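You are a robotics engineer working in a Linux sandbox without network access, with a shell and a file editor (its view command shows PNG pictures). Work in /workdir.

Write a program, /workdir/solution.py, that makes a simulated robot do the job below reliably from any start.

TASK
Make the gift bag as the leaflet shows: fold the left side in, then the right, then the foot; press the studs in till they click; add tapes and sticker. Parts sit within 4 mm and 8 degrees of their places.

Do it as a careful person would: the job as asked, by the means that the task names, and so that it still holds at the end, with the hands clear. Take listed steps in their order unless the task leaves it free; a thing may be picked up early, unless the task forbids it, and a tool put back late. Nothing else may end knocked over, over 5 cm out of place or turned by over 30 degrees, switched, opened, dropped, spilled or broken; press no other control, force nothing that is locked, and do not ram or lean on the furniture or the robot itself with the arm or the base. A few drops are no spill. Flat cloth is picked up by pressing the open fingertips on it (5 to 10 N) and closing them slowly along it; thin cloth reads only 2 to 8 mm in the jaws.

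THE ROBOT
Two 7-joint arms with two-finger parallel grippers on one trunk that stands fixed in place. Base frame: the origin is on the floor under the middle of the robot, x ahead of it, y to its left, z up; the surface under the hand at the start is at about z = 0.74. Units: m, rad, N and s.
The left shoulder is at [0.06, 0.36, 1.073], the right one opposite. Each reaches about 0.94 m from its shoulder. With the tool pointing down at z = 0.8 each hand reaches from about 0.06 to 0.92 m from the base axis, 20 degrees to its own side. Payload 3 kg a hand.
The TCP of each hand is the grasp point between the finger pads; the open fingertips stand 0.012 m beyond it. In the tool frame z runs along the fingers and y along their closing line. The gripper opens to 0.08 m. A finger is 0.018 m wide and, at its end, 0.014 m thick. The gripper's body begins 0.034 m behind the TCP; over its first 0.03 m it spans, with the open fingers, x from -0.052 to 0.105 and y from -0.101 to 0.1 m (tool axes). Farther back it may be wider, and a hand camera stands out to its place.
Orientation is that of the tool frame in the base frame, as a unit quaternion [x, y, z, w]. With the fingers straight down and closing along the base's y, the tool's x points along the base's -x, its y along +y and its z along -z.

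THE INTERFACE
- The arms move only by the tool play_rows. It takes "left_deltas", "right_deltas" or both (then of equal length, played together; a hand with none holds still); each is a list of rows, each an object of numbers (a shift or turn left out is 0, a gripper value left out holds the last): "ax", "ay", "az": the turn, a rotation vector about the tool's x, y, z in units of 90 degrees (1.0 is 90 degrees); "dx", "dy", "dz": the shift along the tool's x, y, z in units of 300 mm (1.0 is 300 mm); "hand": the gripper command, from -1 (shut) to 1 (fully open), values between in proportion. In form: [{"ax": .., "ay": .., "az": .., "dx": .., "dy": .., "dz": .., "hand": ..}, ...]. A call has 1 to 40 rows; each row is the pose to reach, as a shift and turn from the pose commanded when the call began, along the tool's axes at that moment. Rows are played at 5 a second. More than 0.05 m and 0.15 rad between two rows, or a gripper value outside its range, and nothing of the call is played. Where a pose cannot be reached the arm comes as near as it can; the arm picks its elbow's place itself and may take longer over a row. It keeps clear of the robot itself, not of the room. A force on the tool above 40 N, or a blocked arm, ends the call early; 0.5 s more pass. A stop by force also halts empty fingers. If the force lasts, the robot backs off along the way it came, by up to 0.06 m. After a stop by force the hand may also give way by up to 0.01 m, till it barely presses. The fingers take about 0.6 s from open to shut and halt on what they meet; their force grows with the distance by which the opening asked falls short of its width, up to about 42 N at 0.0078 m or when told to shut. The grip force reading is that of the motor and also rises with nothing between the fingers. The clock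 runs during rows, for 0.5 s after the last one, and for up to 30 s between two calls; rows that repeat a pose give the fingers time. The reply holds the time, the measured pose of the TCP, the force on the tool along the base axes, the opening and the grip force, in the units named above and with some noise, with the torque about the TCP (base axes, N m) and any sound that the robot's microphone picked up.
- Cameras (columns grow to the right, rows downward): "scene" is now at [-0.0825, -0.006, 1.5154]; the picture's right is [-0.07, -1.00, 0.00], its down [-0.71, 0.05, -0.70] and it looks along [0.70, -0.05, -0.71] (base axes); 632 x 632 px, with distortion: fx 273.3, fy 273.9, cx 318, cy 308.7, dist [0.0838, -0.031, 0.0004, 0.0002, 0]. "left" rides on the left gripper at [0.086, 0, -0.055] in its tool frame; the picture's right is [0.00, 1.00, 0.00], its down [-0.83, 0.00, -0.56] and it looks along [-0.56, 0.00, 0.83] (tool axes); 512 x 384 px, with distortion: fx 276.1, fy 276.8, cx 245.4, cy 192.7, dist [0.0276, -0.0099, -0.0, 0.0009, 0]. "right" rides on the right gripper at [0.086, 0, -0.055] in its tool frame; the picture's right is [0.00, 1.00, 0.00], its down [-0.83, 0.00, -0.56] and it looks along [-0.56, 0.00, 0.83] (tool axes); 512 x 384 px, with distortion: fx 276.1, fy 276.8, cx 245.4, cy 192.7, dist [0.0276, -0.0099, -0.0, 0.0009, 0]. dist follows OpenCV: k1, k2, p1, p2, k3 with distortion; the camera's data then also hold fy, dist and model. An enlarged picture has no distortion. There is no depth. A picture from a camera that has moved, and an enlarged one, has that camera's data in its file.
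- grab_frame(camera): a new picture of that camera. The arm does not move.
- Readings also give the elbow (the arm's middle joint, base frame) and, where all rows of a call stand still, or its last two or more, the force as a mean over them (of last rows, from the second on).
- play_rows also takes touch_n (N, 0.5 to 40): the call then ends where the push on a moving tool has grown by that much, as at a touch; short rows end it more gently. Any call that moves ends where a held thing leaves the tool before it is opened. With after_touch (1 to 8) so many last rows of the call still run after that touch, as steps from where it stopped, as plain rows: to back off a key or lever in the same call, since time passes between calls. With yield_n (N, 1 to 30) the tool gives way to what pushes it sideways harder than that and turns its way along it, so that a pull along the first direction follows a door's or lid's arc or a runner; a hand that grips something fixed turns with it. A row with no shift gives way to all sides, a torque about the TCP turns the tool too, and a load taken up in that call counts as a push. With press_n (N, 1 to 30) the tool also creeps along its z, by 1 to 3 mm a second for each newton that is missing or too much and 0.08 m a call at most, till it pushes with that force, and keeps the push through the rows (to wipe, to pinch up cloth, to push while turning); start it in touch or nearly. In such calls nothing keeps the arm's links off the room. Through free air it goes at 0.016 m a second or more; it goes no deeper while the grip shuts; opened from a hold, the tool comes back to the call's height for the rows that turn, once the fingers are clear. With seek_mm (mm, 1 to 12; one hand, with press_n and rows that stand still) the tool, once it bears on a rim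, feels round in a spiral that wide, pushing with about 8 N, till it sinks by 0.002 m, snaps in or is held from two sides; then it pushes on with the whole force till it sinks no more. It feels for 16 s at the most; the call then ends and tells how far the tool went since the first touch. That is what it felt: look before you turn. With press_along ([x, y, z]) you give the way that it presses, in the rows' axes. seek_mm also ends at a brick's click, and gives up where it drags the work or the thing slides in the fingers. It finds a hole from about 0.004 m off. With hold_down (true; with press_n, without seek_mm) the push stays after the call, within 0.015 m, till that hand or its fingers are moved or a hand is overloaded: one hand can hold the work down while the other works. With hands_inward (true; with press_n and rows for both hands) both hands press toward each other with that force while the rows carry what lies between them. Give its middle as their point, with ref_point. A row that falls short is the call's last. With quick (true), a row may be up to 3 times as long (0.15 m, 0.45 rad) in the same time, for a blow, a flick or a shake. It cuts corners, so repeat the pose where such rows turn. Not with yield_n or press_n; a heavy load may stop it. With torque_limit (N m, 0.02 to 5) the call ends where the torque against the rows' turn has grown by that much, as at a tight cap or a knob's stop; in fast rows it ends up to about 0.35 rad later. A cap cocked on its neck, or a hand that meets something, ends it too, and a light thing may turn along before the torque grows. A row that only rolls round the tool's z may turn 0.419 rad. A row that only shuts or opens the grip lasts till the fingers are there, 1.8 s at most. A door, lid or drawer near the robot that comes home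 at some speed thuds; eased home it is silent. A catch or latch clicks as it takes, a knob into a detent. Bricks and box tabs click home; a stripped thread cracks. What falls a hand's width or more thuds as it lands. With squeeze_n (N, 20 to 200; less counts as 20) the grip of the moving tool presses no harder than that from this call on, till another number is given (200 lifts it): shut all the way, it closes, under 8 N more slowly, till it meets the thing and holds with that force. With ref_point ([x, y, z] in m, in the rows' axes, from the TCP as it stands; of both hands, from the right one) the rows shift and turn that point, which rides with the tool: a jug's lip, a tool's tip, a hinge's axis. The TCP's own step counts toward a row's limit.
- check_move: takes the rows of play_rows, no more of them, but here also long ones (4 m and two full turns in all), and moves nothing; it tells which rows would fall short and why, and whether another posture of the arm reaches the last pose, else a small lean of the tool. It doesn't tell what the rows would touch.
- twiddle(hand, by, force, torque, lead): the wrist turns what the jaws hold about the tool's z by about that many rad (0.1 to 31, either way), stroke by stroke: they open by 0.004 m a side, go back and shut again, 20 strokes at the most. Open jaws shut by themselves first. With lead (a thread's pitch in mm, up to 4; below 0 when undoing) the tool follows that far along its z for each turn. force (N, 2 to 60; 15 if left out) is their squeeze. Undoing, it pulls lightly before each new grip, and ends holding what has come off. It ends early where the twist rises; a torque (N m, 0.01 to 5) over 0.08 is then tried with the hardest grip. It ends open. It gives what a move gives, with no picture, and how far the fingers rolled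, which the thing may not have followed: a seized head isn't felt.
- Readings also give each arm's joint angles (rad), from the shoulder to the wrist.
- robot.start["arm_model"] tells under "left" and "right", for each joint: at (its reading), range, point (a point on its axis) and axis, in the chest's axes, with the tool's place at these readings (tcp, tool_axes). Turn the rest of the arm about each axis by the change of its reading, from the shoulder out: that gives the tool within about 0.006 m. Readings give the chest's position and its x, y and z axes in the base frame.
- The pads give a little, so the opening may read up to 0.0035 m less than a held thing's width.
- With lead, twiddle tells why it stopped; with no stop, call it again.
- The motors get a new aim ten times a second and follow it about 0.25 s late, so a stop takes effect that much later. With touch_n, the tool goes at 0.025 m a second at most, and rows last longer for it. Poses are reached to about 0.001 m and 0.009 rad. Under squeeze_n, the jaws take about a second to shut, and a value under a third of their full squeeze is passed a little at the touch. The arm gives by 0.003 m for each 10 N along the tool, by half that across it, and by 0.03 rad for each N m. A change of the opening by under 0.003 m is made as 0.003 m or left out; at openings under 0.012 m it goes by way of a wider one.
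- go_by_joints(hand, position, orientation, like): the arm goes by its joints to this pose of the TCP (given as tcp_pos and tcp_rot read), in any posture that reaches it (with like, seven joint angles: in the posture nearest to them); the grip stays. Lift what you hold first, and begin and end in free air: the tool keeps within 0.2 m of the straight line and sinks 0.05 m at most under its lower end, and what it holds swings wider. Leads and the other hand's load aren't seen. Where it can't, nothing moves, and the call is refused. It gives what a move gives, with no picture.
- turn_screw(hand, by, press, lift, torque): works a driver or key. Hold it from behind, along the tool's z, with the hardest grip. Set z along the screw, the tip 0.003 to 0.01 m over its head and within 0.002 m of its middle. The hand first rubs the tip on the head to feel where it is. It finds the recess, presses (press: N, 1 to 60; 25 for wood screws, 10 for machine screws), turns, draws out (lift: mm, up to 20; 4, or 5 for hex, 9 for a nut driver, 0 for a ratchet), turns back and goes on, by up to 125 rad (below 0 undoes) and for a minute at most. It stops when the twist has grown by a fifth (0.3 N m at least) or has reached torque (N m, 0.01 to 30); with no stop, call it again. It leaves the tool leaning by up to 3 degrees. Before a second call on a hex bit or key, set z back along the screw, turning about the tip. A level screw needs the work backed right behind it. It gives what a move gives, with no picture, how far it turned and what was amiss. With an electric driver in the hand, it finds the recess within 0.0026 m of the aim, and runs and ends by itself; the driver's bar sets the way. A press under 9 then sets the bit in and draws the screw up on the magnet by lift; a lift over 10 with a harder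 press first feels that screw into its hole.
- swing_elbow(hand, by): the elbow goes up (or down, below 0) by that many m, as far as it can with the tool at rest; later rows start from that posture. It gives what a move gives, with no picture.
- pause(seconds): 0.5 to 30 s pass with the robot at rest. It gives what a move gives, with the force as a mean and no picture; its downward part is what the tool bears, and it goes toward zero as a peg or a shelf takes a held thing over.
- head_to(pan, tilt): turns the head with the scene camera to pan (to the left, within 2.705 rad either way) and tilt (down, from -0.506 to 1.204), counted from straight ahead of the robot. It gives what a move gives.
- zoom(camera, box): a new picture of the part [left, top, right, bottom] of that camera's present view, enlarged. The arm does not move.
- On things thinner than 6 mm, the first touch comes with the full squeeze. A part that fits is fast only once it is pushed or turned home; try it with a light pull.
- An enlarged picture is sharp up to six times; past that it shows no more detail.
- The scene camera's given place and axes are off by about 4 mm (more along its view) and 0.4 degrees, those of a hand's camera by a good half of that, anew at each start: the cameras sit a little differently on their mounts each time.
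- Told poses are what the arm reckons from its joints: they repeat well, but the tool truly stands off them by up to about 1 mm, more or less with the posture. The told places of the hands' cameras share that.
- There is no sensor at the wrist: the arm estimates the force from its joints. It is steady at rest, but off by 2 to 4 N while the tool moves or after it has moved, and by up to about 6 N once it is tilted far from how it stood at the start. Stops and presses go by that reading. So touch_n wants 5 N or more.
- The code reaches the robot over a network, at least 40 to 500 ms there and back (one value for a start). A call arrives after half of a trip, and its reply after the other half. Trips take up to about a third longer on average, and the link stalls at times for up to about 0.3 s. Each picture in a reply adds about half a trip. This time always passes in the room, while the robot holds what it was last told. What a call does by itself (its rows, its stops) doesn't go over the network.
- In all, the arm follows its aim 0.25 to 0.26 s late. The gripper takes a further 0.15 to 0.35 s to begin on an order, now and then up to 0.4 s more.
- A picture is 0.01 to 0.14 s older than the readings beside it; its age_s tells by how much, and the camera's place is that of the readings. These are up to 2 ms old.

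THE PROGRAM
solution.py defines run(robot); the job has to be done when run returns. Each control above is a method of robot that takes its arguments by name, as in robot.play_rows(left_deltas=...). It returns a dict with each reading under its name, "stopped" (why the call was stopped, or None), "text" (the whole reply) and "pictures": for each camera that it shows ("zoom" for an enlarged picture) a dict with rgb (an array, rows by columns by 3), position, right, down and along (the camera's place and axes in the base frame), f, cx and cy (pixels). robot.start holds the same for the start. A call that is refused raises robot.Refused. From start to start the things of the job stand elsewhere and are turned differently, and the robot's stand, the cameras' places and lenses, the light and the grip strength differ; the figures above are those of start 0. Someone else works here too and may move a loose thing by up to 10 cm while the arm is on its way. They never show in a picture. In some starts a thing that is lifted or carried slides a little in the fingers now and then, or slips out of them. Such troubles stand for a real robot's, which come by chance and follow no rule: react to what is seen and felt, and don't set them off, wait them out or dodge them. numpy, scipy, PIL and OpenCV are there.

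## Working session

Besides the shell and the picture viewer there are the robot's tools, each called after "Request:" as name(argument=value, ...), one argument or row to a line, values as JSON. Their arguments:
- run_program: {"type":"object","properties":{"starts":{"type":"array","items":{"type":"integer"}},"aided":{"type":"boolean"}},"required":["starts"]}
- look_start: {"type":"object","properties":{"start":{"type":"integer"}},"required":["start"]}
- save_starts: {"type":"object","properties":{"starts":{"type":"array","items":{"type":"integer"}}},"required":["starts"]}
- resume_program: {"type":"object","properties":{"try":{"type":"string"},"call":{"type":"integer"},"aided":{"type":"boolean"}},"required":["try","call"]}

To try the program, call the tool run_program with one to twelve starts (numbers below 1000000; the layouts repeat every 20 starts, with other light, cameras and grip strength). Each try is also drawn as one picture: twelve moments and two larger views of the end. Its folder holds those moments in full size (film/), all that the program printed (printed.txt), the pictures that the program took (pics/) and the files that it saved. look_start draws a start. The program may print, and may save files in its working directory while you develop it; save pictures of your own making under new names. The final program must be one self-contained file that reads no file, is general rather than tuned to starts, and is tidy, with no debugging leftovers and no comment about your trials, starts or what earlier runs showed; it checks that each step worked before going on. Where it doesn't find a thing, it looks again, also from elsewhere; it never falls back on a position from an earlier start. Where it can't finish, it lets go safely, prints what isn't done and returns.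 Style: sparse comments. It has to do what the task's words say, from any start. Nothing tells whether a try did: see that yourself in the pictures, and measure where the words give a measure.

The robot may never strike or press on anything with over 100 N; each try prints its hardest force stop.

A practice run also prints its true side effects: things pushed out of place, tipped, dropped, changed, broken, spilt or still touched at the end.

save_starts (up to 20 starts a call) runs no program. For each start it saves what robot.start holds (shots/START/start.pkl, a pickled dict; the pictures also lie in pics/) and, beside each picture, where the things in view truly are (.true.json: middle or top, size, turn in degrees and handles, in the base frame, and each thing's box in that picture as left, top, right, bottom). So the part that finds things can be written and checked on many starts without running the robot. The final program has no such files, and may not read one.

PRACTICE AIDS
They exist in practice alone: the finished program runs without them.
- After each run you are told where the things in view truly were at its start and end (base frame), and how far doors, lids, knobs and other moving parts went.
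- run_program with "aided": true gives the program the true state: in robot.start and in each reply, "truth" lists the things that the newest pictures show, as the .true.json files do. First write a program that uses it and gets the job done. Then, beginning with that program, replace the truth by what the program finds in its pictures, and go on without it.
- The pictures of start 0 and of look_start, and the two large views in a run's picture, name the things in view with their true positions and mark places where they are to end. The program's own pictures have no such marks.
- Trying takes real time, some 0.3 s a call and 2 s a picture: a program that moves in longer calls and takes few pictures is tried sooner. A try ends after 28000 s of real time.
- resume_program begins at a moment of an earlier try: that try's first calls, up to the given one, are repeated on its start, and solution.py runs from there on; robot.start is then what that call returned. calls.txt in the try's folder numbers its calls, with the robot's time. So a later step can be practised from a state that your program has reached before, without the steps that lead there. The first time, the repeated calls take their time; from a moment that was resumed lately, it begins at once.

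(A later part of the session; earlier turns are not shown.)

```bash
cd /workdir; cat src/40_arm.py src/50_table.py
```

```text
# ---------------------------------------------------------------- the robot

TIP = 0.012
WIDE = 0.08


def pointing(yaw=0.0, pitch=0.0, roll=0.0):
    """Tool axes with the fingers down. At no yaw the camera is on the robot's side; pitch raises it."""
    return turn(Z * yaw) @ np.diag([-1.0, 1.0, -1.0]) @ turn(Y * pitch) @ turn(X * roll)


def placing(point, axes, target):
    """The pose that brings a point of the tool to a target."""
    return Pose(target - axes @ np.asarray(point, float), axes)


def hand_boxes(pose, width):
    """The fingers (the first four boxes), the body, the camera and the wrist."""
    fingers = [((-half, side * width / 2, near), (half, side * (width / 2 + thick), far)) for side in (-1, 1)
               for half, thick, near, far in ((0.009, 0.014, -0.012, TIP), (0.011, 0.027, -0.034, -0.012))]
    return [Box(pose, low, high) for low, high in fingers + [((-0.033, -0.102, -0.11), (0.033, 0.102, -0.034)),
                                                            ((0.0, -0.035, -0.11), (0.106, 0.035, -0.034)),
                                                            ((-0.06, -0.06, -0.26), (0.06, 0.06, -0.11))]]


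def surface(boxes, spacing=0.012):
    return np.vstack([box.points(spacing) for box in boxes])


def between(start, way, step):
    """Poses along straight legs, at most `step` apart."""
    poses = []
    for a, b in zip([start] + way, way):
        twist = a.turn_to(b)
        count = int(max(np.linalg.norm(b.at - a.at) / step, np.linalg.norm(twist) / min(0.14, 20 * step)) + 0.999) or 1
        poses += [Pose(a.at + (b.at - a.at) * k / count, a.axes @ turn(twist * k / count)) for k in range(1, count + 1)]
    return poses


class Arm:
    def __init__(self, rig, side, sign):
        self.rig, self.side, self.sign = rig, side, sign
        self.shoulder = np.array([0.06, 0.36 * sign, 1.073])
        self.rest = Pose((0.42, 0.48 * sign, 1.1), pointing())
        self.aim = self.pose

    def read(self, name):
        return self.rig.readings[f"{self.side}_{name}"]

    @property
    def pose(self):
        return Pose(self.read("tcp_pos"), Rotation.from_quat(self.read("tcp_rot")).as_matrix())

    @property
    def width(self):
        return self.read("width")

    @property
    def load(self):
        return self.read("contact_force")[2]

    def yaw(self, pose):
        """The hand's turn about the vertical, within the range that its wrist has."""
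        _, _, z, w = Rotation.from_matrix(pose.axes @ pointing().T).as_quat()
        return wrap(2 * np.arctan2(z, w), -1.22 * self.sign)

    def slack(self, pose):
        """How much farther the arm could stretch."""
        x, y, z = pose.local(self.shoulder)
        return 0.715 - np.hypot(np.hypot(x, y) - 0.088, z + 0.207)

    def can_turn(self, pose):
        return -3.45 < self.sign * (self.yaw(pose) - azimuth(pose.world(-0.207 * Z) - self.shoulder)) < 1.9

    def row(self, pose, width):
        numbers = np.r_[self.aim.local(pose.at) / 0.3, self.aim.turn_to(pose) / (np.pi / 2)]
        row = dict(zip(("dx", "dy", "dz", "ax", "ay", "az"), numbers.tolist()))
        return row if width is None else {**row, "hand": 2 * width / WIDE - 1}

    def move(self, *way, step=0.045, width=None, **options):
        self.rig.play({self: list(way)}, step, {self: width}, **options)

    def grip(self, width):
        self.move(self.aim, width=width)

    def press(self, touch, force):
        """Comes down to a pose in which the tool just touches, and bears on it with about that force."""
        self.move(touch + Z * 0.005, step=0.012)
        idle, depth = self.load, 0.0
        for _ in range(4):
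            missing = force - (self.load - idle)
            if missing < 2.5:
                return
            depth += min(0.00026 * missing, 0.003 if depth else 0.008)
            self.move(touch + Z * -depth, step=0.002)
        raise Trouble("the hand finds nothing to press on")

    def route(self, goal, cloud, low):
        """A way to a pose that keeps over the obstacles, and at least at height `low`."""
        start, yaws = self.aim, (self.yaw(self.aim), self.yaw(goal))
        if apart(start.at, goal.at) < 0.02 and np.linalg.norm(start.turn_to(goal)) < 0.1:
            return [goal]

        def room(poses):
            return min(clearance(hand_boxes(pose, self.width), cloud) for pose in poses)

        wanted = min(0.025, room([start, goal]) - 0.002)
        for top in low + np.array([0.0, 0.05, 0.1, 0.17, 0.27]):
            way = [pose + Z * max(top - pose.at[2], 0.0) for pose in (start, goal)]
            if abs(yaws[1] - yaws[0]) > 2.0:
                middle = Pose((way[0].at + way[1].at) / 2, pointing(np.mean(yaws)))
                way.insert(1, middle)
            if room(between(way[0], way[1:], 0.03)) >= wanted:
                break
        return way + [goal]


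class Rig:
    """The robot's calls, with the latest readings and how the cameras sit."""

    def __init__(self, robot):
        self.robot, self.readings, self.clicks = robot, robot.start, 0
        self.arms = self.left, self.right = Arm(self, "left", 1), Arm(self, "right", -1)
        self.mounts = {camera: np.zeros(6) for camera in ("left", "right", "scene")}
        self.tints, self.gaze = {}, None
        self.lenses = {camera: View(robot.start["pictures"][camera], camera, np.zeros(6)) for camera in self.mounts}

    def call(self, name, **arguments):
        try:
            reply = getattr(self.robot, name)(**arguments)
        except self.robot.Refused as refusal:
            raise Trouble(f"{name} was refused: {refusal}") from None
        if "left_tcp_pos" in reply:
            self.readings = reply
        self.clicks += any(line.startswith("heard") and ("snap" in line or "click" in line) for line in reply["text"].splitlines())
        return reply

    def play(self, ways, step, widths, **options):
        tracks = {arm: between(arm.aim, way, step) for arm, way in ways.items()}
        length = max(map(len, tracks.values()))
        for first in range(0, length, 40):
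            parts = {arm: [track[min(k, len(track) - 1)] for k in range(first, min(first + 40, length))]
                     for arm, track in tracks.items()}
            rows = {f"{arm.side}_deltas": [arm.row(pose, widths.get(arm)) for pose in part] for arm, part in parts.items()}
            stopped = self.call("play_rows", **rows, **options)["stopped"]
            for arm, part in parts.items():
                arm.aim = arm.pose if stopped else part[-1]
            if stopped:
                raise Trouble(f"the move stopped ({stopped})")

    def travel(self, goals, cloud, low, widths):
        """Takes hands through free air and checks that they got there."""
        for limit in (0.0015, 0.004):
            self.play({arm: arm.route(goal, cloud, low) for arm, goal in goals.items()}, 0.045, widths)
            goals = {arm: goal for arm, goal in goals.items()
                     if np.linalg.norm(arm.pose.at - goal.at) + 0.08 * np.linalg.norm(arm.pose.turn_to(goal)) > limit + 0.001}
            if not goals:
                return
            for arm in goals:
                arm.aim = arm.pose
        raise Trouble("a hand doesn't get to its place")

    def turn_head(self, gaze):
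        if gaze != self.gaze:
            self.call("head_to", pan=gaze[0], tilt=gaze[1])
            self.gaze, self.lenses["scene"] = gaze, self.picture("scene")

    def picture(self, camera, around=None):
        """A new view, enlarged round some points if they are given. What the hands cover is hidden in it."""
        if around is None:
            picture = self.call("grab_frame", camera=camera)["pictures"][camera]
        else:
            lens = self.lenses[camera]
            if camera != "scene":
                around = lens.told.world(CAMERA.local(getattr(self, camera).pose.local(around)))
            pixels, size = lens.project(around), np.array(lens.hidden.shape[::-1])
            half = size * np.clip(np.max(np.ptp(pixels, axis=0) / size), 0.17, 0.99) / 2
            middle = np.clip((pixels.min(0) + pixels.max(0)) / 2, half, size - half)
            picture = self.call("zoom", camera=camera, box=np.r_[middle - half, middle + half].astype(int).tolist())["pictures"]["zoom"]
        view = View(picture, camera, self.mounts[camera], self.tints.get(camera))
        self.tints.setdefault(camera, view.tint)
        boxes = [box for arm in self.arms for box in hand_boxes(arm.pose, arm.width)[:4 if arm.side == camera else None]]
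        view.hidden = view.cover([box.points(0.04) for box in boxes], 4)
        return view


# ---------------------------------------------------------------- keeping track of the table

GAZES = ((0.0, 0.9), (0.0, 0.75), (0.25, 0.9), (-0.25, 0.9))
NO_POINTS = np.zeros((0, 3))


class Workplace:
    """Knows where things lie, looks at them, and moves the hands among them."""

    def __init__(self, robot):
        self.rig = Rig(robot)
        self.left, self.right = self.rig.arms
        self.table_z, self.table, self.overview = TABLE_Z, None, None
        self.sheet, self.fixtures, self.studs = None, {}, []
        self.unsure_flap = None
        self.filled = []

    def obstacles(self, but=None):
        """Points on the fixtures and the loose studs."""
        boxes = list(self.fixtures.values())
        if "tape holder" in self.fixtures:
            boxes.append(Box(self.fixtures["tape holder"].pose, (-0.052, -0.08, RACK_TOP), (0.0, 0.08, RACK_TOP)))
        studs = [Stud(place).points() for place in self.studs if but is None or apart(place, but) > 0.012]
        return np.vstack([NO_POINTS] + [box.points(0.012) for box in boxes] + studs)

    def bag_boxes(self, sheet):
        frame = Pose(sheet.centre, np.c_[sheet.u, sheet.v, Z])
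        return sheet.boxes() + [Box(frame, (u - 0.007, v - 0.007, 0), (u + 0.007, v + 0.007, 0.015)) for u, v in self.filled]

    def everything(self):
        if self.sheet is None:
            return NO_POINTS
        return np.vstack([self.obstacles(), surface(self.bag_boxes(self.sheet))])

    def travel(self, arm, goal, width=None, low=0.07):
        """Takes one hand to a pose while the other rests."""
        other = self.left if arm is self.right else self.right
        self.park([other])
        self.rig.travel({arm: goal}, self.everything(), self.table_z + low, {arm: width})

    def park(self, arms):
        goals = {arm: arm.rest for arm in arms if np.linalg.norm(arm.aim.at - arm.rest.at) > 0.005}
        if goals:
            low = self.table_z + (0.1 if self.sheet else 0.36)
            self.rig.travel(goals, self.everything(), low, {})

    def survey(self):
        """Parks the hands and maps the table with the head's camera."""
        self.park(self.rig.arms)
        for gaze in GAZES:
            self.rig.turn_head(gaze)
            view = self.overview = self.rig.picture("scene", WORK_AREA)
            self.table = find_table(view, self.table_z)
            view.hidden = view.hidden | ~view.cover([self.table], 1)
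            if self.locate_sheet(view):
                break
        else:
            raise Trouble("the sheet isn't to be seen")
        unseen = view.hidden
        view.hidden = unseen | view.cover(self.sheet.faces(), 2)
        for name in FIXTURES:
            box = find_fixture(view, name, self.table_z)
            if box:
                self.fixtures[name] = box
                view.hidden |= view.cover([box.points()], 1)
        view.hidden = unseen
        self.studs = []
        self.note_studs(view, 0.3)
        if len(self.studs) + len(self.filled) < len(STUD_PLACES):
            middle = self.sheet.centre[0]
            self.note_studs(self.rig.picture("scene", np.array(list(product((middle - 0.15, middle + 0.15), (-0.2, 0.48), [self.table_z])))), 0.15)

    def locate_sheet(self, view):
        if self.sheet is None:
            anywhere = [Sheet([*WORK_AREA.mean(0)[:2], self.table_z + 0.001, yaw, *OPEN_ANGLES]) for yaw in (-np.pi / 2, np.pi / 2)]
            searches = [(anywhere, 0.5, np.pi / 2)]
        else:
            flap = self.unsure_flap
            states = [self.sheet] if flap is None else [self.sheet.bent(flap, a) for a in (OPEN_ANGLES[flap], 1.8, 2.55, 3.05)]
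            searches = [(states, 0.13, 0.56), (states, 0.45, 1.2)]
        for guesses, span, swing in searches:
            sheet, share = find_sheet(view, guesses, span, swing)
            if self.unsure_flap is not None:
                sheet, share = fit_sheet([view], read_angle([view], sheet, self.unsure_flap))
            if share > 0.4:
                self.sheet = sheet
                return True
        return False

    def note_studs(self, view, least):
        """Adds the loose studs that a view shows."""
        for place, _ in gold_patches(view, self.table_z + 0.009, least):
            known = self.studs + [self.sheet.at(u, v) for u, v in self.filled]
            others = [name for name, box in self.fixtures.items() if name != "tape holder"
                      and depth_in(view.project(box.points())[cv2.convexHull(np.float32(view.project(box.points())), returnPoints=False)[:, 0]], view.project(place)) > 0.003 * view.scale(place)]
            if not others and depth_in(self.table, place) > 0 and all(apart(place, spot) > 0.015 for spot in known):
                self.studs.append(place)

    def viewpoint(self, arm, target, distance, yaw, taken=()):
        """A free pose near that yaw from which the hand's camera has the target in its middle, or None."""
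        cloud = self.everything()
        for change, pitch, factor in sorted(product((0, -0.25, 0.25, -0.5, 0.5), (0, -0.2, 0.2), (1.0, 1.2)),
                                            key=lambda option: abs(option[0]) + abs(option[1]) + option[2]):
            pose = placing(CAMERA.world(Z * distance * factor), pointing(yaw + change, pitch), target)
            if (arm.slack(pose) > 0.02 and arm.can_turn(pose) and clearance(hand_boxes(pose, WIDE), cloud) > 0.02
                    and all(abs(wrap(yaw + change - other)) > 0.6 for other in taken)):
                return pose
        return None

    def looks(self, arm, target, distance, yaws, around=None, width=None):
        """Views of a target, one from each side that the hand can get to."""
        taken = []
        for yaw in yaws:
            pose = self.viewpoint(arm, target, distance, yaw, taken)
            if pose is not None:
                self.travel(arm, pose, width)
                taken.append(arm.yaw(pose))
                yield self.rig.picture(arm.side, around)

    def calibrate(self):
        """Finds how the three cameras sit and how high the table is, by looking at the sheet from all sides."""
        self.survey()
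        sheet = self.sheet
        views = [self.rig.picture("scene", np.vstack(sheet.faces()) + 0.2 * (np.vstack(sheet.faces()) - sheet.centre))]
        for arm in self.rig.arms:
            views += self.looks(arm, sheet.centre, 0.3, arm.sign * np.array([-1.2, 0.0, 1.2]), width=WIDE)
        mounts, sheet, shares = fit_mounts(views, sheet)
        if len(mounts) < 3 or min(shares) < 0.45:
            raise Trouble("the views of the sheet don't agree")
        self.rig.mounts, self.sheet, self.table_z = mounts, sheet, sheet.centre[2] - 0.001

    def refit(self, views, reaches=(0.012, 0.005, 0.0025)):
        """Corrects the sheet's place from close views."""
        sheet, share = fit_sheet(views, self.sheet, reaches)
        if share < 0.45:
            raise Trouble("the sheet isn't where it was")
        self.sheet = sheet

    def free_shift(self, sheets, hands, supports, clutter=NO_POINTS):
        """The shortest shift of the sheet that leaves room for a step. Gives it, its cost, and the room as things are.

        The step takes the sheet through `sheets` and the arms through `hands` (arm, pose, width); `supports` must stay on the table.
        """
        cloud = self.obstacles()
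        crowd = np.vstack([cloud, clutter])
        own, swept = self.bag_boxes(self.sheet), [box for sheet in sheets for box in self.bag_boxes(sheet)]
        tools = [box for _, pose, width in hands for box in hand_boxes(pose, width)]

        def room(shift, floor):
            margin = min([depth_in(self.table, supports + shift).min() - 0.01] + [arm.slack(pose + shift) for arm, pose, _ in hands])
            for boxes, points in ((swept, crowd - shift), (tools, cloud - shift)):
                for box in boxes:
                    if margin < floor:
                        return margin
                    margin = min(margin, box.gap(points))
            return margin

        best, least = np.zeros(3), np.inf
        snug = min(clearance(own, cloud), 0.004) - 0.001
        for shift in sorted((X * x + Y * y for x, y in product(np.arange(-20, 21) / 100, np.arange(-30, 31) / 100)), key=np.linalg.norm):
            length = np.linalg.norm(shift)
            if length > least:
                break
            cost = length + 12 * max(0.022 - room(shift, 0.022 - (least - length) / 12), 0.0)
            if cost < least and all(clearance(own, cloud - shift * part) >= snug for part in (0.15, 0.3, 0.5, 0.75)):
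                best, least = shift, cost
        return best, least, room(np.zeros(3), -1.0)

    def make_room(self, needs):
        """Drags the sheet till `needs()`, the arguments of free_shift, are met."""
        for _ in range(4):
            shift, _, room = self.free_shift(*needs())
            if room > 0.01 or np.linalg.norm(shift) < 0.008:
                break
            self.drag(shift)
        else:
            room = self.free_shift(*needs())[2]
        if room < 0.002:
            raise Trouble("there is no room round the sheet")

    def drag(self, shift):
        """Slides the sheet along the table under shut fingertips."""
        layers = 0.0013 * np.sum(self.sheet.angles > 2.0)
        touch = placing(Z * TIP, pointing(), self.sheet.at(0, -0.005, layers))
        arm = max(self.rig.arms, key=lambda arm: min(arm.slack(touch), arm.slack(touch + shift)))
        self.travel(arm, touch + Z * 0.09, 0.0)
        self.refit([self.rig.picture(arm.side)])
        arm.press(touch, 15.0)
        arm.move(arm.aim + shift * 1.08, step=0.012)
        arm.move(arm.aim + Z * 0.012, arm.aim + Z * 0.05, step=0.012)
        self.sheet = self.sheet.moved(self.sheet.centre + shift, self.sheet.yaw)
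        self.survey()
```

```bash
cd /workdir; cat src/60_job.py
```

```text
# ---------------------------------------------------------------- folding

LEAN = rad(35)
# The fingertip's way round a fold line: degrees and distance.
SIDE_SWEEP = ((8, 0.105), (10, 0.082), (25, 0.078), (45, 0.075), (70, 0.065), (90, 0.055), (110, 0.045), (130, 0.035), (145, 0.03))
FOOT_SWEEP = ((13, 0.055), (20, 0.036), (40, 0.034), (70, 0.032), (90, 0.03), (110, 0.028), (130, 0.025), (145, 0.024))
# For each flap: where the other hand holds, where along the fold line the fingers go, their opening, and how far inside the line they crease.
FOLDS = (((0.06, 0.02, 0.0), (0.0, -0.03), 0.05, 0.006),
         ((-0.055, -0.03, 0.001), (0.0, 0.02), 0.05, 0.006),
         ((0.01, 0.02, 0.002), (-0.02, 0.0), 0.03, 0.004))
HOLD_WIDTH = 0.05
FOLDED = rad([160, 160, 154])


class Folder(Workplace):
    def turn_plan(self, corner, angle):
        """Pushing a side flap's edge near a corner swings the sheet round a point on its far side."""
        sheet = self.sheet
        pivot = sheet.centre - 0.115 * unit(sheet.at(0.145 * corner[0], HALF_V * corner[1]) - sheet.centre)
        start = sheet.at(0.145 * corner[0], (HALF_V + 0.012) * corner[1], 0.008)
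        angles = np.linspace(-0.05 * np.sign(angle), angle, 2 + int(abs(angle) / 0.12))
        fingers = [placing(Z * TIP, pointing(), pivot + turn(Z * a) @ (start - pivot)) for a in angles]
        sheets = [sheet.moved(pivot + turn(Z * a) @ (sheet.centre - pivot), sheet.yaw + a) for a in np.linspace(0, angle, 4)]
        arm = max(self.rig.arms, key=lambda arm: min(map(arm.slack, fingers)))
        supports = np.array([state.centre + 0.04 * heading(k * np.pi / 2) for state in sheets for k in range(4)])
        return sheets, [(arm, pose, 0.0) for pose in fingers], supports

    def square_up(self):
        """Turns the open sheet till its foot faces the robot."""
        for _ in range(14):
            error = wrap(-np.pi / 2 - self.sheet.yaw)
            if abs(error) < rad(8):
                return
            angle = np.clip(error, -0.62, 0.62)
            corner = min(((side, -side * np.sign(angle)) for side in (-1, 1)),
                         key=lambda corner: self.free_shift(*self.turn_plan(corner, angle))[1])
            self.make_room(lambda: self.turn_plan(corner, angle))
            sheets, hands, _ = self.turn_plan(corner, angle)
            arm, fingers = hands[0][0], [pose for _, pose, _ in hands]
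            self.travel(arm, fingers[0] + Z * 0.1, 0.0)
            arm.move(fingers[0] + Z * 0.03)
            arm.move(*fingers, step=0.012)
            arm.move(fingers[-2], fingers[-2] + Z * 0.08, step=0.02)
            self.sheet = sheets[-1]
            self.survey()
        raise Trouble("the sheet won't turn")

    def fold_plan(self, flap):
        """The holding and the folding arm, the pose in which the one holds, and the other's poses up to the crease."""
        sheet = self.sheet
        spot, along, _, inset = FOLDS[flap]
        holder, folder = (self.left, self.right) if flap == RIGHT_FLAP else (self.right, self.left)
        low_edge, high_edge = (-0.009, 0, TIP), (0.009, 0, TIP)
        hold = placing(low_edge, pointing(azimuth(-holder.sign * sheet.u), LEAN), sheet.at(*spot))
        hinge, out = sheet.hinge(flap)
        hinge = hinge + sheet.u * along[0] + sheet.v * along[1] + Z * 0.001
        axes = pointing(azimuth(out), LEAN)
        sweep = [placing(high_edge, axes, hinge + distance * (out * np.cos(rad(angle)) + Z * np.sin(rad(angle))))
                 for angle, distance in (FOOT_SWEEP if flap == FOOT_FLAP else SIDE_SWEEP)]
        sweep += [placing(low_edge, axes, hinge - out * reach + Z * height) for reach, height in ((0.01, 0.0055), (inset, 0.0))]
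        return holder, folder, hold, sweep

    def fold_needs(self, flap):
        holder, folder, hold, sweep = self.fold_plan(flap)
        hands = [(holder, hold, HOLD_WIDTH)] + [(folder, pose, FOLDS[flap][2]) for pose in sweep[:2] + sweep[-1:]]
        return [self.sheet], hands, self.sheet.points(3, 0.9 * Sheet.PANEL)

    def fold(self, flap):
        """One hand holds the panel while the other sweeps the flap over and creases it."""
        self.make_room(lambda: self.fold_needs(flap))
        holder, folder, hold, sweep = self.fold_plan(flap)
        out = self.sheet.hinge(flap)[1]
        back = {holder: -holder.sign * self.sheet.u * 0.06 + Z * 0.11, folder: out * 0.01 + Z * 0.11}
        self.rig.travel({holder: hold + back[holder], folder: sweep[0] + back[folder]}, self.everything(), self.table_z + 0.13,
                        {holder: HOLD_WIDTH, folder: FOLDS[flap][2]})
        self.refit([self.rig.picture(holder.side)])
        hold = self.fold_plan(flap)[2]
        holder.move(hold + Z * 0.02)
        holder.press(hold, 14.0)
        self.refit([self.rig.picture(folder.side)], (0.005, 0.0025))
        sweep = self.fold_plan(flap)[3]
        self.unsure_flap = flap
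        folder.move(sweep[0] + Z * 0.03)
        folder.move(*sweep[:-1], step=0.008)
        folder.press(sweep[-1], 25.0)
        self.rig.call("pause", seconds=1.0)
        self.sheet = self.sheet.bent(flap, rad(174))
        for arm, away in ((folder, out * 0.08), (holder, back[holder])):
            arm.move(arm.aim + Z * 0.02, step=0.01)
            arm.move(arm.aim + away * (1, 1, 0) + Z * 0.09)

    def is_folded(self, flap):
        """Looks at how a flap lies; at the foot, whose rise the head can't see, from the side."""
        self.survey()
        if flap == FOOT_FLAP and self.sheet.angles[flap] > 1.2:
            views = list(self.looks(self.left, self.sheet.at(0, -0.06), 0.26, (-1.3, 1.3), width=WIDE))
            self.sheet = read_angle(views, self.sheet, flap)
            self.refit(views)
        self.unsure_flap = None
        return self.sheet.angles[flap] > FOLDED[flap]


# ---------------------------------------------------------------- the studs

STUD_WIDTH = 0.024


class StudSetter(Folder):
    held = None

    def in_the_way(self, place):
        holder = self.fixtures.get("stud holder")
        beyond = holder is not None and place[1] > holder.pose.at[1] + 0.01 and holder.pose.at[1] > self.sheet.centre[1] + 0.1
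        return apart(place, self.sheet.centre) < 0.27 and not beyond

    def examine(self, near):
        """Looks closely at a stud from two sides or more."""
        self.studs = [place for place in self.studs if apart(place, near) > 0.012] + [near]
        views = []
        around = near + 0.035 * np.vstack([X, Y, -X, -Y])
        for view in self.looks(self.left, near, 0.19, (0.0, -1.3, 1.3, -2.5), around, STUD_WIDTH):
            found = [place for place, _ in gold_patches(view, near[2], 0.4) if apart(place, near) < 0.025]
            if found:
                views.append(view)
                stud = fit_stud(views[-3:], min(found, key=lambda place: apart(place, near))) if len(views) > 1 else None
                if stud:
                    self.studs[-1] = stud.centre
                    return stud
            elif depth_in(self.table, near) < 0 or clearance(self.sheet.boxes()[:3] + list(self.fixtures.values()), near[None]) > 0.04:
                break
        raise Trouble("the stud isn't to be seen there")

    def grasp_plan(self, stud):
        """The best pose in which to take a stud by its head, and the room that it leaves."""
        level = stud.tilt < rad(12) or stud.tilt > rad(165)
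        yaws = [(yaw, 0.0005 * abs(yaw)) for yaw in np.arange(-15, 7) * np.pi / 12] if level else [
            (azimuth(-stud.axis), 0.0), (azimuth(stud.axis), 0.005)]
        cloud = np.vstack([self.obstacles(but=stud.centre), surface(self.sheet.boxes()[:3], 0.006)])
        cloud = cloud[cloud[:, 2] > stud.centre[2] - 0.003]
        height = stud.extent(-Z)
        options = []
        for (yaw, penalty), pitch in product(yaws, rad([0, -12, 12, -24, 24])):
            across = -0.003 if stud.tilt + pitch > rad(20) else 0.002 if pitch < -0.3 else 0.0
            below = height - 0.001 - (0.009 + np.sign(pitch) * across) * abs(np.sin(pitch))
            depth = max(0.008, TIP - below / np.cos(pitch))
            pose = placing((across, 0, depth), pointing(yaw, pitch), stud.centre)
            if self.left.can_turn(pose):
                room = min(self.left.slack(pose), *(clearance(hand_boxes(pose + pose.axes[:, 2] * -lift, STUD_WIDTH), cloud)
                                                    for lift in (0.0, 0.02)))
                options.append((min(room, 0.008) - penalty - 0.012 * abs(pitch) - 1.5 * (depth - 0.008), room, pose))
        if not options:
            raise Trouble("the hand can't turn to the stud")
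        _, room, pose = max(options, key=lambda option: option[0])
        return pose, room

    def pick(self, stud):
        arm = self.left
        pose, room = self.grasp_plan(stud)
        if room < 0.001 and self.free_from_sheet(stud, pose):
            stud = self.examine(stud.centre)
            pose, room = self.grasp_plan(stud)
        back = -pose.axes[:, 2]
        self.travel(arm, pose + back * 0.055, STUD_WIDTH, 0.06)
        view = self.rig.picture("left")
        if not any(apart(place, stud.centre) < 0.005 for place, _ in gold_patches(view, stud.centre[2], 0.3)):
            raise Trouble("the stud has gone")
        arm.move(pose + back * 0.015, step=0.02)
        arm.move(pose, step=0.006)
        arm.grip(0.0)
        self.studs = [place for place in self.studs if apart(place, stud.centre) > 0.012]
        self.held = Stud(pose.local(stud.centre) * (1, 0, 1), stud.axis @ pose.axes * (1, 0, 1))
        arm.move(pose + back * 0.015, pose + back * 0.04, step=0.015)
        if not self.holds_stud():
            raise Trouble("the fingers missed the stud")

    def holds_stud(self):
        if not 0.008 < self.left.width < 0.018:
            self.held = None
        return self.held is not None

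    def free_from_sheet(self, stud, pose):
        """Drags the sheet off a stud that it crowds. Tells whether it did."""
        if depth_in(self.sheet.faces()[3], stud.centre) > -0.02 or stud.centre[2] > self.table_z + 0.013:
            return False
        column = np.vstack([stud.centre + 0.02 * heading(k) + Z * h for k in np.arange(12) * np.pi / 6 for h in np.arange(5) / 100])
        shift, _, room = self.free_shift([self.sheet], [], self.sheet.points(3, 0.5 * Sheet.PANEL), column)
        if room > 0.005 or not shift.any():
            return False
        self.drag(shift)
        return True

    def righting_pitch(self):
        """The tool's pitch at which the held stud stands upright."""
        return wrap(np.arctan2(self.held.axis[0], -self.held.axis[2]), rad(30))

    def set_aside(self):
        """Puts the held stud down on a free spot, as much nearer to upright as the wrist can bring it. Gives the spot."""
        arm, held = self.left, self.held
        pitch = self.righting_pitch()
        pitch = 0.0 if pitch < rad(-28) else pitch if pitch < rad(62) else min(pitch - rad(35), rad(68))
        axes = pointing(np.pi / 2 if pitch > rad(26) else 0.0, pitch)
        height = self.table_z + Stud(Z, axes @ held.axis).extent(-Z) + 0.0004
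        cloud = self.everything()

        def cost(spot):
            pose = placing(held.centre, axes, spot)
            room = min(np.hypot(*(cloud - spot)[:, :2].T).min() - 0.035, depth_in(self.table, spot) - 0.08, arm.slack(pose) - 0.03,
                       clearance(hand_boxes(pose, STUD_WIDTH), cloud))
            return apart(spot, arm.aim.at) + 30 * max(0.015 - room, 0.0) + 0.3 * self.in_the_way(spot) + (not arm.can_turn(pose))

        spot = min((np.array([x, y, height]) for x, y in product(np.arange(0.36, 0.8, 0.02), np.arange(0.1, 0.45, 0.02))), key=cost)
        pose = placing(held.centre, axes, spot)
        self.travel(arm, pose + Z * 0.035, low=0.05)
        arm.move(pose + Z * 0.006, step=0.012)
        arm.move(pose, step=0.002)
        arm.grip(STUD_WIDTH)
        self.held = None
        arm.move(pose + Z * 0.015, pose + Z * 0.05, step=0.012)
        self.studs.append(spot)
        return spot

    def clear_studs(self):
        """Moves the studs that lie on or near the sheet out of the way."""
        moved = False
        for _ in range(6):
            near = [place for place in self.studs if self.in_the_way(place)]
            if not near:
                break
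            self.pick(self.examine(min(near, key=lambda place: apart(place, self.sheet.centre))))
            self.set_aside()
            moved = True
        if moved:
            self.survey()

    def find_stud(self):
        """The place of a loose stud; where the head shows none, the hand's camera looks round."""
        if not self.studs:
            self.survey()
        for u, v in product((-0.25, 0.0, -0.42, 0.22), (0.0, 0.12)):
            if self.studs:
                break
            for view in self.looks(self.left, self.sheet.at(u, v), 0.32, (-1.3, 1.3), width=WIDE):
                self.note_studs(view, 0.2)
        if not self.studs:
            raise Trouble("no loose stud is to be seen")
        return min(self.studs, key=lambda place: apart(place, self.sheet.at(0, -0.09)))

    def fetch_stud(self):
        """Ends with a stud held straight, pin down."""
        place = self.find_stud()
        for _ in range(7):
            self.pick(self.examine(place))
            if abs(self.righting_pitch()) < rad(7) and abs(self.left.aim.axes[2, 0]) < 0.05:
                return
            place = self.set_aside()
        raise Trouble("the stud won't stand upright")

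    def stud_pose(self, place, head=(0, 0, 0.008)):
        """The pose in which a held stud's pin meets the socket."""
        return placing(head, pointing(self.sheet.yaw + np.pi / 2), self.sheet.at(*place, 0.0107))

    def stud_needs(self):
        hands = [(self.left, self.stud_pose(place), STUD_WIDTH) for place in STUD_PLACES]
        return [self.sheet], hands, self.sheet.points(3, 0.9 * Sheet.PANEL)

    def push_home(self, touch):
        """Pushes harder by steps till it clicks. Tells whether it did."""
        arm, clicks, depth = self.left, self.rig.clicks, 0.007
        arm.move(touch + Z * 0.014, step=0.012)
        arm.move(touch + Z * 0.003, step=0.003)
        idle = arm.load
        try:
            while self.rig.clicks == clicks and depth < 0.02 and arm.load - idle < 34:
                arm.move(touch + Z * -depth, step=0.002)
                depth += 0.002
        except Trouble:
            pass
        arm.move(touch + Z * -0.001, step=0.004)
        return self.rig.clicks > clicks

    def set_stud(self, place):
        arm = self.left
        self.make_room(self.stud_needs)
        self.fetch_stud()
        self.travel(arm, self.stud_pose(place, self.held.centre) + Z * 0.05, low=0.06)
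        view = self.rig.picture("left")
        self.refit([view])
        if not self.holds_stud():
            raise Trouble("the stud slipped out")
        clicked = self.push_home(self.stud_pose(place, self.held.centre))
        arm.grip(STUD_WIDTH)
        self.held = None
        arm.move(arm.aim + Z * 0.015, arm.aim + Z * 0.06, step=0.015)
        if not clicked:
            stud = self.examine(self.sheet.at(*place, 0.01))
            if apart(stud.centre, self.sheet.at(*place)) > 0.003 or stud.tilt > rad(12):
                raise Trouble("the stud missed its socket")
            top = placing(Z * TIP, pointing(), stud.centre + Z * 0.005)
            self.travel(arm, top + Z * 0.03, 0.0)
            clicked = self.push_home(top)
            arm.move(top + Z * 0.05)
            if not clicked:
                raise Trouble("the stud doesn't click")
            self.studs.pop()
        self.filled.append(place)


# ---------------------------------------------------------------- the tapes and the sticker

PINCH = (0, 0, 0.0135)
# While a strip is laid, its pinched joint goes round its far end: degrees of the strip and of the hand's roll.
LAY_SWEEP = ((68, 28), (55, 28), (42, 28), (30, 28), (18, 26), (10, 15), (3, 0))


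class BagMaker(StudSetter):
    def label_on_rack(self, label):
        if "tape holder" not in self.fixtures:
            raise Trouble("the tape holder isn't to be seen")
        rack = self.fixtures["tape holder"].pose
        score, pose = find_label(self.overview, label, rack.world((-0.02, 0, RACK_TOP)), azimuth(rack.axes[:, 0]), 0.08, 0.001)
        if score < 0.15:
            raise Trouble(f"no {label[0]} is on the holder")
        return pose

    @staticmethod
    def pinch_pose(label, pose):
        return placing(PINCH, pointing(azimuth(pose.axes[:, 1]), roll=rad(38)), pose.world((-label[2] / 6, 0, 0)))

    def lay_poses(self, label):
        _, _, length, _, v = label
        radius = 2 * length / 3 - 0.0004
        return [placing(PINCH, pointing(self.sheet.yaw + np.pi / 2, roll=rad(roll)),
                        self.sheet.at(length / 2 - radius * np.cos(rad(angle)), v, 0.0028 + radius * np.sin(rad(angle))))
                for angle, roll in LAY_SWEEP + ((0, -2),)]

    def label_needs(self, label):
        sheet, poses = self.sheet, self.lay_poses(label)
        pinch = self.pinch_pose(label, self.label_on_rack(label))
        supports = np.array([sheet.at(u, v) for u in (-0.05, 0.07) for v in (min(label[4], 0.0) - 0.035, 0.09)])
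        return ([sheet, sheet.moved(sheet.at(0.025, 0), sheet.yaw)], [(self.right, pose, 0.06) for pose in (poses[0], poses[4], poses[-1])],
                supports, surface(hand_boxes(pinch, 0.05), 0.02) + Z * 0.008)

    def peel(self, label):
        """Pinches the free end of a strip and peels it off the holder."""
        arm, pose = self.right, self.label_on_rack(label)
        yaw = azimuth(pose.axes[:, 1])
        for view in self.looks(arm, pose.at, 0.2, (yaw, yaw - 1.2), width=0.05):
            score, pose = find_label(view, label, pose.at, yaw - np.pi / 2, 0.02, 0.0004)
            if score > 0.5:
                break
        else:
            raise Trouble(f"the {label[0]} isn't where it was")
        pinch, along = self.pinch_pose(label, pose), pose.axes[:, 0]
        self.travel(arm, pinch + pinch.axes[:, 2] * -0.04, 0.05, 0.12)
        arm.move(pinch, step=0.01)
        arm.grip(0.0)
        arm.move(pinch + Z * 0.008, pinch + (Z * 0.02 + along * 0.005), pinch + (Z * 0.06 + along * 0.01), step=0.005)

    def label_error(self, label):
        """How far a strip lies from its place on the bag: metres and radians, or None if it isn't there."""
        place = self.sheet.at(0, label[4], 0.003)
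        for view in self.looks(self.right, self.sheet.at(0, label[4] / 2), 0.26, (0.0, 1.2), width=WIDE):
            self.sheet, share = find_sheet(view, [self.sheet], 0.06, 0.24)
            place = self.sheet.at(0, label[4], 0.003)
            score, pose = find_label(view, label, place, self.sheet.yaw, 0.025, 0.0005)
            if share > 0.45 and score > 0.4:
                return pose, apart(pose.at, place), abs(wrap(azimuth(pose.axes[:, 0]) - self.sheet.yaw))
        return None

    def stick(self, label):
        arm = self.right
        self.survey()
        self.make_room(lambda: self.label_needs(label))
        self.peel(label)
        self.travel(arm, self.lay_poses(label)[0] + Z * 0.07, low=0.13)
        self.refit([self.rig.picture("right")])
        poses = self.lay_poses(label)
        arm.move(poses[0] + Z * 0.01)
        arm.move(*poses[:5], step=0.004)
        arm.move(*poses[5:-1], step=0.003)
        arm.move(poses[-1] + Z * -0.004, step=0.002)
        arm.grip(0.016)
        arm.grip(0.06)
        arm.move(arm.aim + Z * 0.06, step=0.01)
        self.sheet = self.sheet.moved(self.sheet.at(0.02, 0), self.sheet.yaw)
        found = self.label_error(label)
        if found is None:
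            raise Trouble(f"the {label[0]} isn't on the bag")
        pose, offset, twist = found
        spots = [placing(Z * TIP, pointing(azimuth(pose.axes[:, 1])), pose.world((part * label[2] / 3, 0, 0))) for part in (1, 0, -1)]
        self.travel(arm, spots[0] + Z * 0.03, 0.0)
        arm.move(*[spot + Z * height for spot in spots for height in (0.008, -0.004, -0.004, -0.004, 0.008)], step=0.004)
        arm.move(arm.aim + Z * 0.05)
        if offset > 0.004 or twist > rad(8):
            self.flaws.append(f"the {label[0]} lies {1000 * offset:.0f} mm and {deg(twist):.0f} degrees off")

    def finish_flap(self, flap):
        for _ in range(3):
            if self.is_folded(flap):
                return
            self.clear_studs()
            if flap == LEFT_FLAP and self.sheet.angles[flap] < 1.0:
                self.square_up()
                self.clear_studs()
            self.fold(flap)
        if not self.is_folded(flap):
            raise Trouble("the flap springs back")

    def recover(self):
        """Lets go safely and gets both hands clear."""
        for arm in self.rig.arms:
            if arm.aim.at[2] < self.table_z + 0.08:
                arm.move(arm.aim + Z * 0.02, arm.aim + Z * 0.05, step=0.01)
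        if self.holds_stud():
            self.set_aside()
        self.survey()

    def attempt(self, name, step, *arguments):
        for _ in range(5):
            try:
                return step(*arguments) or True
            except Trouble as trouble:
                print(f"{name}: {trouble}")
            try:
                self.recover()
            except Trouble as trouble:
                print(f"getting clear: {trouble}")
        return False

    def make(self):
        """Does the steps in their order. Gives what isn't done."""
        self.flaws = []
        steps = ([("finding the sheet", self.calibrate)]
                 + [(f"folding the {name}", self.finish_flap, flap) for flap, name in enumerate(FLAP_NAMES)]
                 + [(f"stud {k + 1}", self.set_stud, place) for k, place in enumerate(STUD_PLACES)]
                 + [(f"the {label[0]}", self.stick, label) for label in LABELS])
        while steps and self.attempt(*steps[0]):
            steps.pop(0)
        self.attempt("parking", self.park, self.rig.arms)
        return self.flaws + [step[0] for step in steps]


def run(robot):
    undone = BagMaker(robot).make()
    print("Not done: " + "; ".join(undone) if undone else "The gift bag is made.")
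```

```bash
cd /workdir; cat dev/hooks.py devlib.py ed.py build.sh py.sh tab2.py; ls runs runs/028_start44 runs/028_start44/film; ./py.sh tab2.py
```

```text
# ---- dev hooks
np.set_printoptions(precision=1,suppress=True,linewidth=200)
import time as _time
LOG=open('log.txt','w')
def log(*a): print(*a,file=LOG,flush=True)
_call=Rig.call
def call(self,name,**k):
    r=_call(self,name,**k); self.n=getattr(self,'n',0)+1
    if name in('grab_frame','zoom') and 'truth' in r:
        self.truth=r['truth']
    if 'clock' in r: self.clock=r['clock']
    odd=[l for l in r['text'].splitlines() if l.startswith('heard') or 'short' in l or 'someone' in l.lower()]
    if odd or r.get('stopped'): log('   !',self.n,odd,r.get('stopped'))
    return r
Rig.call=call
def T(job,name): return [t for t in getattr(job.rig,'truth',[]) if t['name']==name]
def sheet_err(job):
    t=T(job,'printed sheet'); s=job.sheet
    if not t or s is None: return ''
    an=[(T(job,'printed sheet %s flap'%n) or [{}])[0].get('now') for n in('left','right','foot')]
    return 'S(%.3f %.3f %.0f) err %s %.1f ang %s true %s'%(*s.centre[:2],deg(s.yaw),(s.centre-t[0]['centre']-Z*0.001)*1e3,deg(wrap(s.yaw-rad(t[0]['yaw']))),deg(s.angles).round(),[re.sub(r'[^0-9.]','',str(a))[:5] for a in an])
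import re
def hook(cls,name,after=None,before=None):
    f=getattr(cls,name)
    def g(self,*a,**k):
        rig=getattr(self,'rig',self)
        if before: log('%4d %5.0f >%s'%(getattr(rig,'n',0),getattr(rig,'clock',0),name),before(self,*a))
        r=f(self,*a,**k)
        if after: log('%4d %5.0f  %s'%(rig.n,getattr(rig,'clock',0),name),after(self,r,*a))
        return r
    setattr(cls,name,g)
def stud_err(job,r,*a):
    t=T(job,'gold press stud'); o='at %s tilt %.0f az %.0f misfit %.2f'%(r.centre*1e3,deg(r.tilt),deg(azimuth(r.axis)),r.misfit)
    if t:
        t=min(t,key=lambda t:apart(np.array(t['centre']),r.centre)); o+=' err %s true tilt %s'%((r.centre-0.002*r.axis-t['centre'])*1e3,t['tilt'])
    return o+' others %s'%sorted({(int(round(deg(s.tilt),-1)),round(float(m),1)) for m,s in r.fits},key=lambda x:x[1])[:3]
def lab_err(job,r,label):
    o='' if r is None else 'seen %s %.1f'%(job.sheet.local(r[0].at)[:2]*1e3,deg(r[2]))
    t=T(job,'printed sheet')
    if t:
        s=job.sheet.moved(np.array(t[0]['centre']),rad(t[0]['yaw']))
        o+=' true '+str([(s.local(np.array(q['centre']))*1e3,round(q['yaw']-t[0]['yaw'],1)) for q in T(job,'white tape strip')+T(job,'purple sticker') if apart(np.array(q['centre']),s.at(0,label[4]))<0.03])
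    return o
hook(Workplace,'survey',lambda j,r:sheet_err(j)+' studs %s fix %d'%([(p[:2]*1e3).round().astype(int).tolist() for p in j.studs],len(j.fixtures)))
hook(Workplace,'calibrate',lambda j,r:sheet_err(j)+' mounts %s'%{k:(v*1e3).round(2).tolist() for k,v in j.rig.mounts.items()})
hook(Workplace,'refit',lambda j,r,*a:sheet_err(j))
hook(Workplace,'free_shift',lambda j,r,*a:'%s cost %.3f room %.3f'%(r[0]*1e3,r[1],r[2]))
hook(Workplace,'drag',before=lambda j,s:s*1e3)
hook(Arm,'press',lambda a,r,t,f:'%s want %.0f load %.1f depth %.1f sunk %.1f'%(a.side,f,a.load,(t.at-a.aim.at)[2]*1e3,(t.at-a.pose.at)[2]*1e3))
hook(Folder,'fold',before=lambda j,f:f)
hook(StudSetter,'examine',stud_err)
hook(StudSetter,'grasp_plan',lambda j,r,s:'yaw %.0f pitch %.0f room %.3f'%(deg(j.left.yaw(r[0])),deg(np.arcsin(r[0].axes[2,0])),r[1]))
hook(StudSetter,'pick',lambda j,r,s:'w %.4f'%j.left.width)
hook(StudSetter,'set_aside',lambda j,r:'%s pitch %.0f'%(r*1e3,deg(np.arcsin(j.left.aim.axes[2,0]))))
hook(StudSetter,'push_home',lambda j,r,t:r)
hook(BagMaker,'peel',lambda j,r,l:'w %.4f'%j.right.width)
hook(BagMaker,'label_error',lab_err)
hook(BagMaker,'attempt',before=lambda j,n,*a:n)
hook(BagMaker,'recover',before=lambda j:'')
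import glob,json,re,sys,time
src=''.join(open(f).read() for f in sorted(glob.glob('/workdir/src/*.py')))
exec(compile(src,'src','exec'))
from picio import load
from mont import mont
np.set_printoptions(precision=4,suppress=True,linewidth=220)
from tab2 import truth
def tsheet(s):
    t=[t for t in truth(s%20) if t['name']=='printed sheet'][0]
    return Sheet([*t['centre'][:2],0.741,rad(t['yaw']),*rad([19.6,19.6,32])])
def V(f,cam=None,mount=np.zeros(6),**k):
    cam=cam or f.split('_')[-1][:-4]
    return View(load(f),'scene' if cam=='zoom' else cam,mount,**k)
def canvas(view,s=2): return cv2.resize(view.rgb.astype(np.uint8)[:,:,::-1],None,fx=s,fy=s,interpolation=cv2.INTER_CUBIC)
def poly(im,view,pts,col=(255,0,255),hull=True):
    s=im.shape[1]/view.rgb.shape[1]; q=np.round(((view.project(pts)+.5)*s-.5)*8).astype(np.int32)
    cv2.polylines(im,[cv2.convexHull(q) if hull else q],True,col,1,cv2.LINE_AA,3)
def draw(view,sheet,reach=0.0025,s=2):
    im=canvas(view,s)
    for f in sheet.faces(): poly(im,view,f)
    for p in sheet.outline(view,reach)[3]: cv2.circle(im,tuple(np.round(((p+.5)*s-.5)*8).astype(int).tolist()),6*s,(0,0,255),-1,cv2.LINE_AA,3)
    return im
def sub(f,a,b,n=1):
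    f='/workdir/src/'+f if '/' not in f else f
    s=open(f).read(); assert a in s,(f,a); assert n==0 or s.count(a)==1,('many',a); open(f,'w').write(s.replace(a,b))
def cut(f,a,b,new):
    f='/workdir/src/'+f if '/' not in f else f
    s=open(f).read(); i=s.index(a); j=len(s) if b is None else s.index(b,i); open(f,'w').write(s[:i]+new+s[j:])
#!/bin/sh
# build.sh [extra dev files]: no argument = final program
cd /workdir; cat src/*.py "$@" > solution.py; python3 -c "import ast;ast.parse(open('solution.py').read())"; wc -l solution.py
#!/bin/bash
cd /workdir; PYTHONPATH=$PYTHONPATH:/workdir python3 "$@"
import json,pickle,numpy as np
np.set_printoptions(precision=3,suppress=True,linewidth=250)
def truth(s):
    seen={}
    for c in ('scene','left','right'):
        for t in json.load(open(f'shots/{s}/pics/000_{c}.true.json'))['things']:
            seen[(t['name'],tuple(t['centre']))]=t
    return list(seen.values())
if __name__=='__main__':
  for s in range(20):
    d=pickle.load(open(f'shots/{s}/start.pkl','rb')); T=truth(s)
    g=lambda n:[t for t in T if t['name']==n]
    f=lambda t:'(%.2f %.2f %d)'%(*t['centre'][:2],t['yaw'])
    sh=g('printed sheet')[0]; a=np.radians(sh['yaw']); u=np.array([np.cos(a),np.sin(a)]); v=np.array([-u[1],u[0]])
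    st=' '.join('[%.2f %.2f|u%d v%d%s]'%(*t['centre'][:2],1000*(np.array(t['centre'][:2])-sh['centre'][:2])@u,1000*(np.array(t['centre'][:2])-sh['centre'][:2])@v,' t%d'%t['tilt'] if t['tilt'] else '') for t in g('gold press stud'))
    print(s,'S',f(sh),'Lf',[f(t) for t in g('leaflet')],'SH',f(g('stud holder')[0]),'TH',f(g('tape strip holder')[0]),st,'hands',np.array(d['left_tcp_pos']).round(2),np.array(d['right_tcp_pos']).round(2))
runs:
002_start1
003_start1
004_start1
005_start4
006_start4
007_start4
008_start4
009_start4
010_start4
011_start4
012_start4
013_start4
014_start4
015_start4
016_start4
017_start4
018_start4
019_start20
019_start21
019_start22
019_start23
019_start24
019_start25
019_start26
019_start27
019_start28
019_start29
020_start28
021_start24
021_start32
022_start28
023_start28
024_start39
025_start39
026_start35
027_start4
028_start44

runs/028_start44:
calls.txt
film
film.png
log.txt
pics
printed.txt
solution.py

runs/028_start44/film:
00_0s.png
01_39s.png
02_82s.png
03_119s.png
04_177s.png
05_250s.png
06_351s.png
07_490s.png
08_675s.png
09_792s.png
10_930s.png
11_1069s.png
0 S (0.71 0.08 -99) Lf [] SH (0.72 0.34 -90) TH (0.71 -0.29 -66) [0.69 0.27|u-176 v-47] [0.81 0.30|u-233 v71] [0.65 0.16|u-65 v-74] hands [0.49 0.31 1.05] [ 0.63 -0.2   1.08]
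1 S (0.48 -0.09 -92) Lf ['(0.72 -0.07 -90)'] SH (0.47 0.19 -90) TH (0.52 -0.38 -90) [0.47 -0.03|u-59 v-15] hands [0.64 0.19 0.98] [ 0.5  -0.32  1.04]
2 S (0.43 -0.11 -109) Lf ['(0.69 -0.10 -92)'] SH (0.42 0.19 -90) TH (0.41 -0.45 -74) [0.49 0.14|u-258 v-22] [0.44 -0.09|u-19 v5] [0.52 -0.06|u-75 v73] hands [0.48 0.07 1.02] [ 0.51 -0.42  1.08]
3 S (0.49 0.01 -109) Lf ['(0.74 0.01 -90)'] SH (0.47 0.29 -90) TH (0.43 -0.20 -102) [0.32 0.26|u-176 v-245] [0.36 0.36|u-281 v-234] [0.33 0.17|u-88 v-202] hands [0.61 0.31 1.  ] [ 0.54 -0.19  1.03]
4 S (0.56 0.04 -88) Lf ['(0.83 -0.00 -90)'] SH (0.57 0.29 -90) TH (0.51 -0.35 -120) [0.48 0.32|u-274 v-68] [0.64 0.35|u-305 v91] [0.66 0.23|u-187 v105] hands [0.47 0.23 1.06] [ 0.61 -0.13  1.03]
5 S (0.41 0.03 -110) Lf ['(0.68 0.12 -92)'] SH (0.42 0.29 -90) TH (0.41 -0.34 -121)  hands [0.6  0.26 0.98] [ 0.65 -0.18  1.03]
6 S (0.46 -0.04 -64) Lf ['(0.73 -0.04 -89)'] SH (0.47 0.24 -90) TH (0.53 -0.39 -124) [0.59 0.28|u-227 v262] [0.42 -0.04|u-7 v-31] hands [0.63 0.24 1.05] [ 0.52 -0.27  1.02]
7 S (0.40 0.01 -73) Lf ['(0.68 0.01 -90)'] SH (0.42 0.29 -90) TH (0.47 -0.26 -95)  hands [0.6  0.34 1.03] [ 0.68 -0.15  1.04]
8 S (0.71 0.03 85) Lf [] SH (0.72 0.24 -90) TH (0.67 -0.38 -129) [0.77 0.33|u304 v-25] [0.83 0.28|u266 v-93] [0.84 0.24|u226 v-102] hands [0.54 0.23 1.07] [ 0.63 -0.19  0.99]
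9 S (0.41 -0.03 -89) Lf ['(0.68 0.04 -86)'] SH (0.42 0.29 -90) TH (0.50 -0.35 -104) [0.46 -0.02|u-7 v44] [0.46 0.03|u-55 v45] [0.33 0.32|u-347 v-77] hands [0.55 0.18 1.  ] [ 0.6  -0.26  0.97]
10 S (0.39 0.00 -97) Lf ['(0.68 0.04 -91)'] SH (0.42 0.29 -90) TH (0.43 -0.33 -98) [0.48 0.33|u-339 v48] hands [0.51 0.29 0.99] [ 0.57 -0.24  1.01]
11 S (0.47 -0.10 -102) Lf ['(0.72 0.02 -90)'] SH (0.47 0.24 -90) TH (0.41 -0.40 -84) [0.59 0.29|u-407 v44] [0.58 0.21|u-325 v50] [0.34 0.10|u-168 v-159] hands [0.59 0.26 1.01] [ 0.54 -0.35  1.07]
12 S (0.52 -0.02 -78) Lf ['(0.78 0.00 -89)'] SH (0.52 0.24 -90) TH (0.46 -0.39 -58) [0.42 0.16|u-190 v-55] [0.58 -0.01|u3 v67] [0.47 0.28|u-303 v17] hands [0.59 0.27 1.03] [ 0.54 -0.2   1.08]
13 S (0.43 -0.10 -98) Lf ['(0.73 -0.13 -91)'] SH (0.45 0.20 -126) TH (0.47 -0.44 -126) [0.59 -0.09|u-30 v162] [0.59 -0.13|u11 v162] hands [0.58 0.13 1.02] [ 0.46 -0.3   1.  ]
14 S (0.64 0.01 -91) Lf ['(0.93 -0.01 -92)'] SH (0.67 0.29 -90) TH (0.62 -0.33 -95) [0.73 0.14|u-131 v97 t19] [0.53 0.27|u-260 v-111] [0.58 0.28|u-265 v-58] hands [0.55 0.33 0.99] [ 0.54 -0.16  1.01]
15 S (0.39 0.08 -95) Lf ['(0.65 0.04 -86)'] SH (0.42 0.29 -90) TH (0.39 -0.28 -56) [0.39 0.35|u-273 v-25] [0.44 0.12|u-49 v46] [0.53 0.31|u-241 v111] hands [0.45 0.39 1.04] [ 0.54 -0.11  0.99]
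16 S (0.39 -0.03 -93) Lf ['(0.68 -0.01 -91)'] SH (0.42 0.24 -90) TH (0.40 -0.27 -89) [0.52 0.24|u-267 v116] [0.56 -0.03|u-4 v160] hands [0.49 0.19 1.05] [ 0.51 -0.21  1.07]
17 S (0.40 -0.14 76) Lf ['(0.67 -0.03 -88)'] SH (0.42 0.19 -90) TH (0.53 -0.44 -104) [0.51 0.17|u332 v-33] [0.43 0.23|u372 v65] [0.36 0.27|u390 v134] hands [0.54 0.1  0.98] [ 0.45 -0.31  0.99]
18 S (0.51 0.01 -90) Lf ['(0.74 -0.03 -88)'] SH (0.47 0.24 -90) TH (0.53 -0.32 -93) [0.32 0.22|u-218 v-189] [0.53 0.30|u-297 v20] [0.55 0.07|u-64 v39] hands [0.56 0.21 1.01] [ 0.57 -0.19  1.05]
19 S (0.52 -0.19 -81) Lf ['(0.78 -0.13 -91)'] SH (0.52 0.19 -90) TH (0.60 -0.44 -66) [0.52 -0.11|u-71 v10 t180] [0.58 0.01|u-181 v86] hands [0.6  0.04 0.99] [ 0.46 -0.45  0.98]
```

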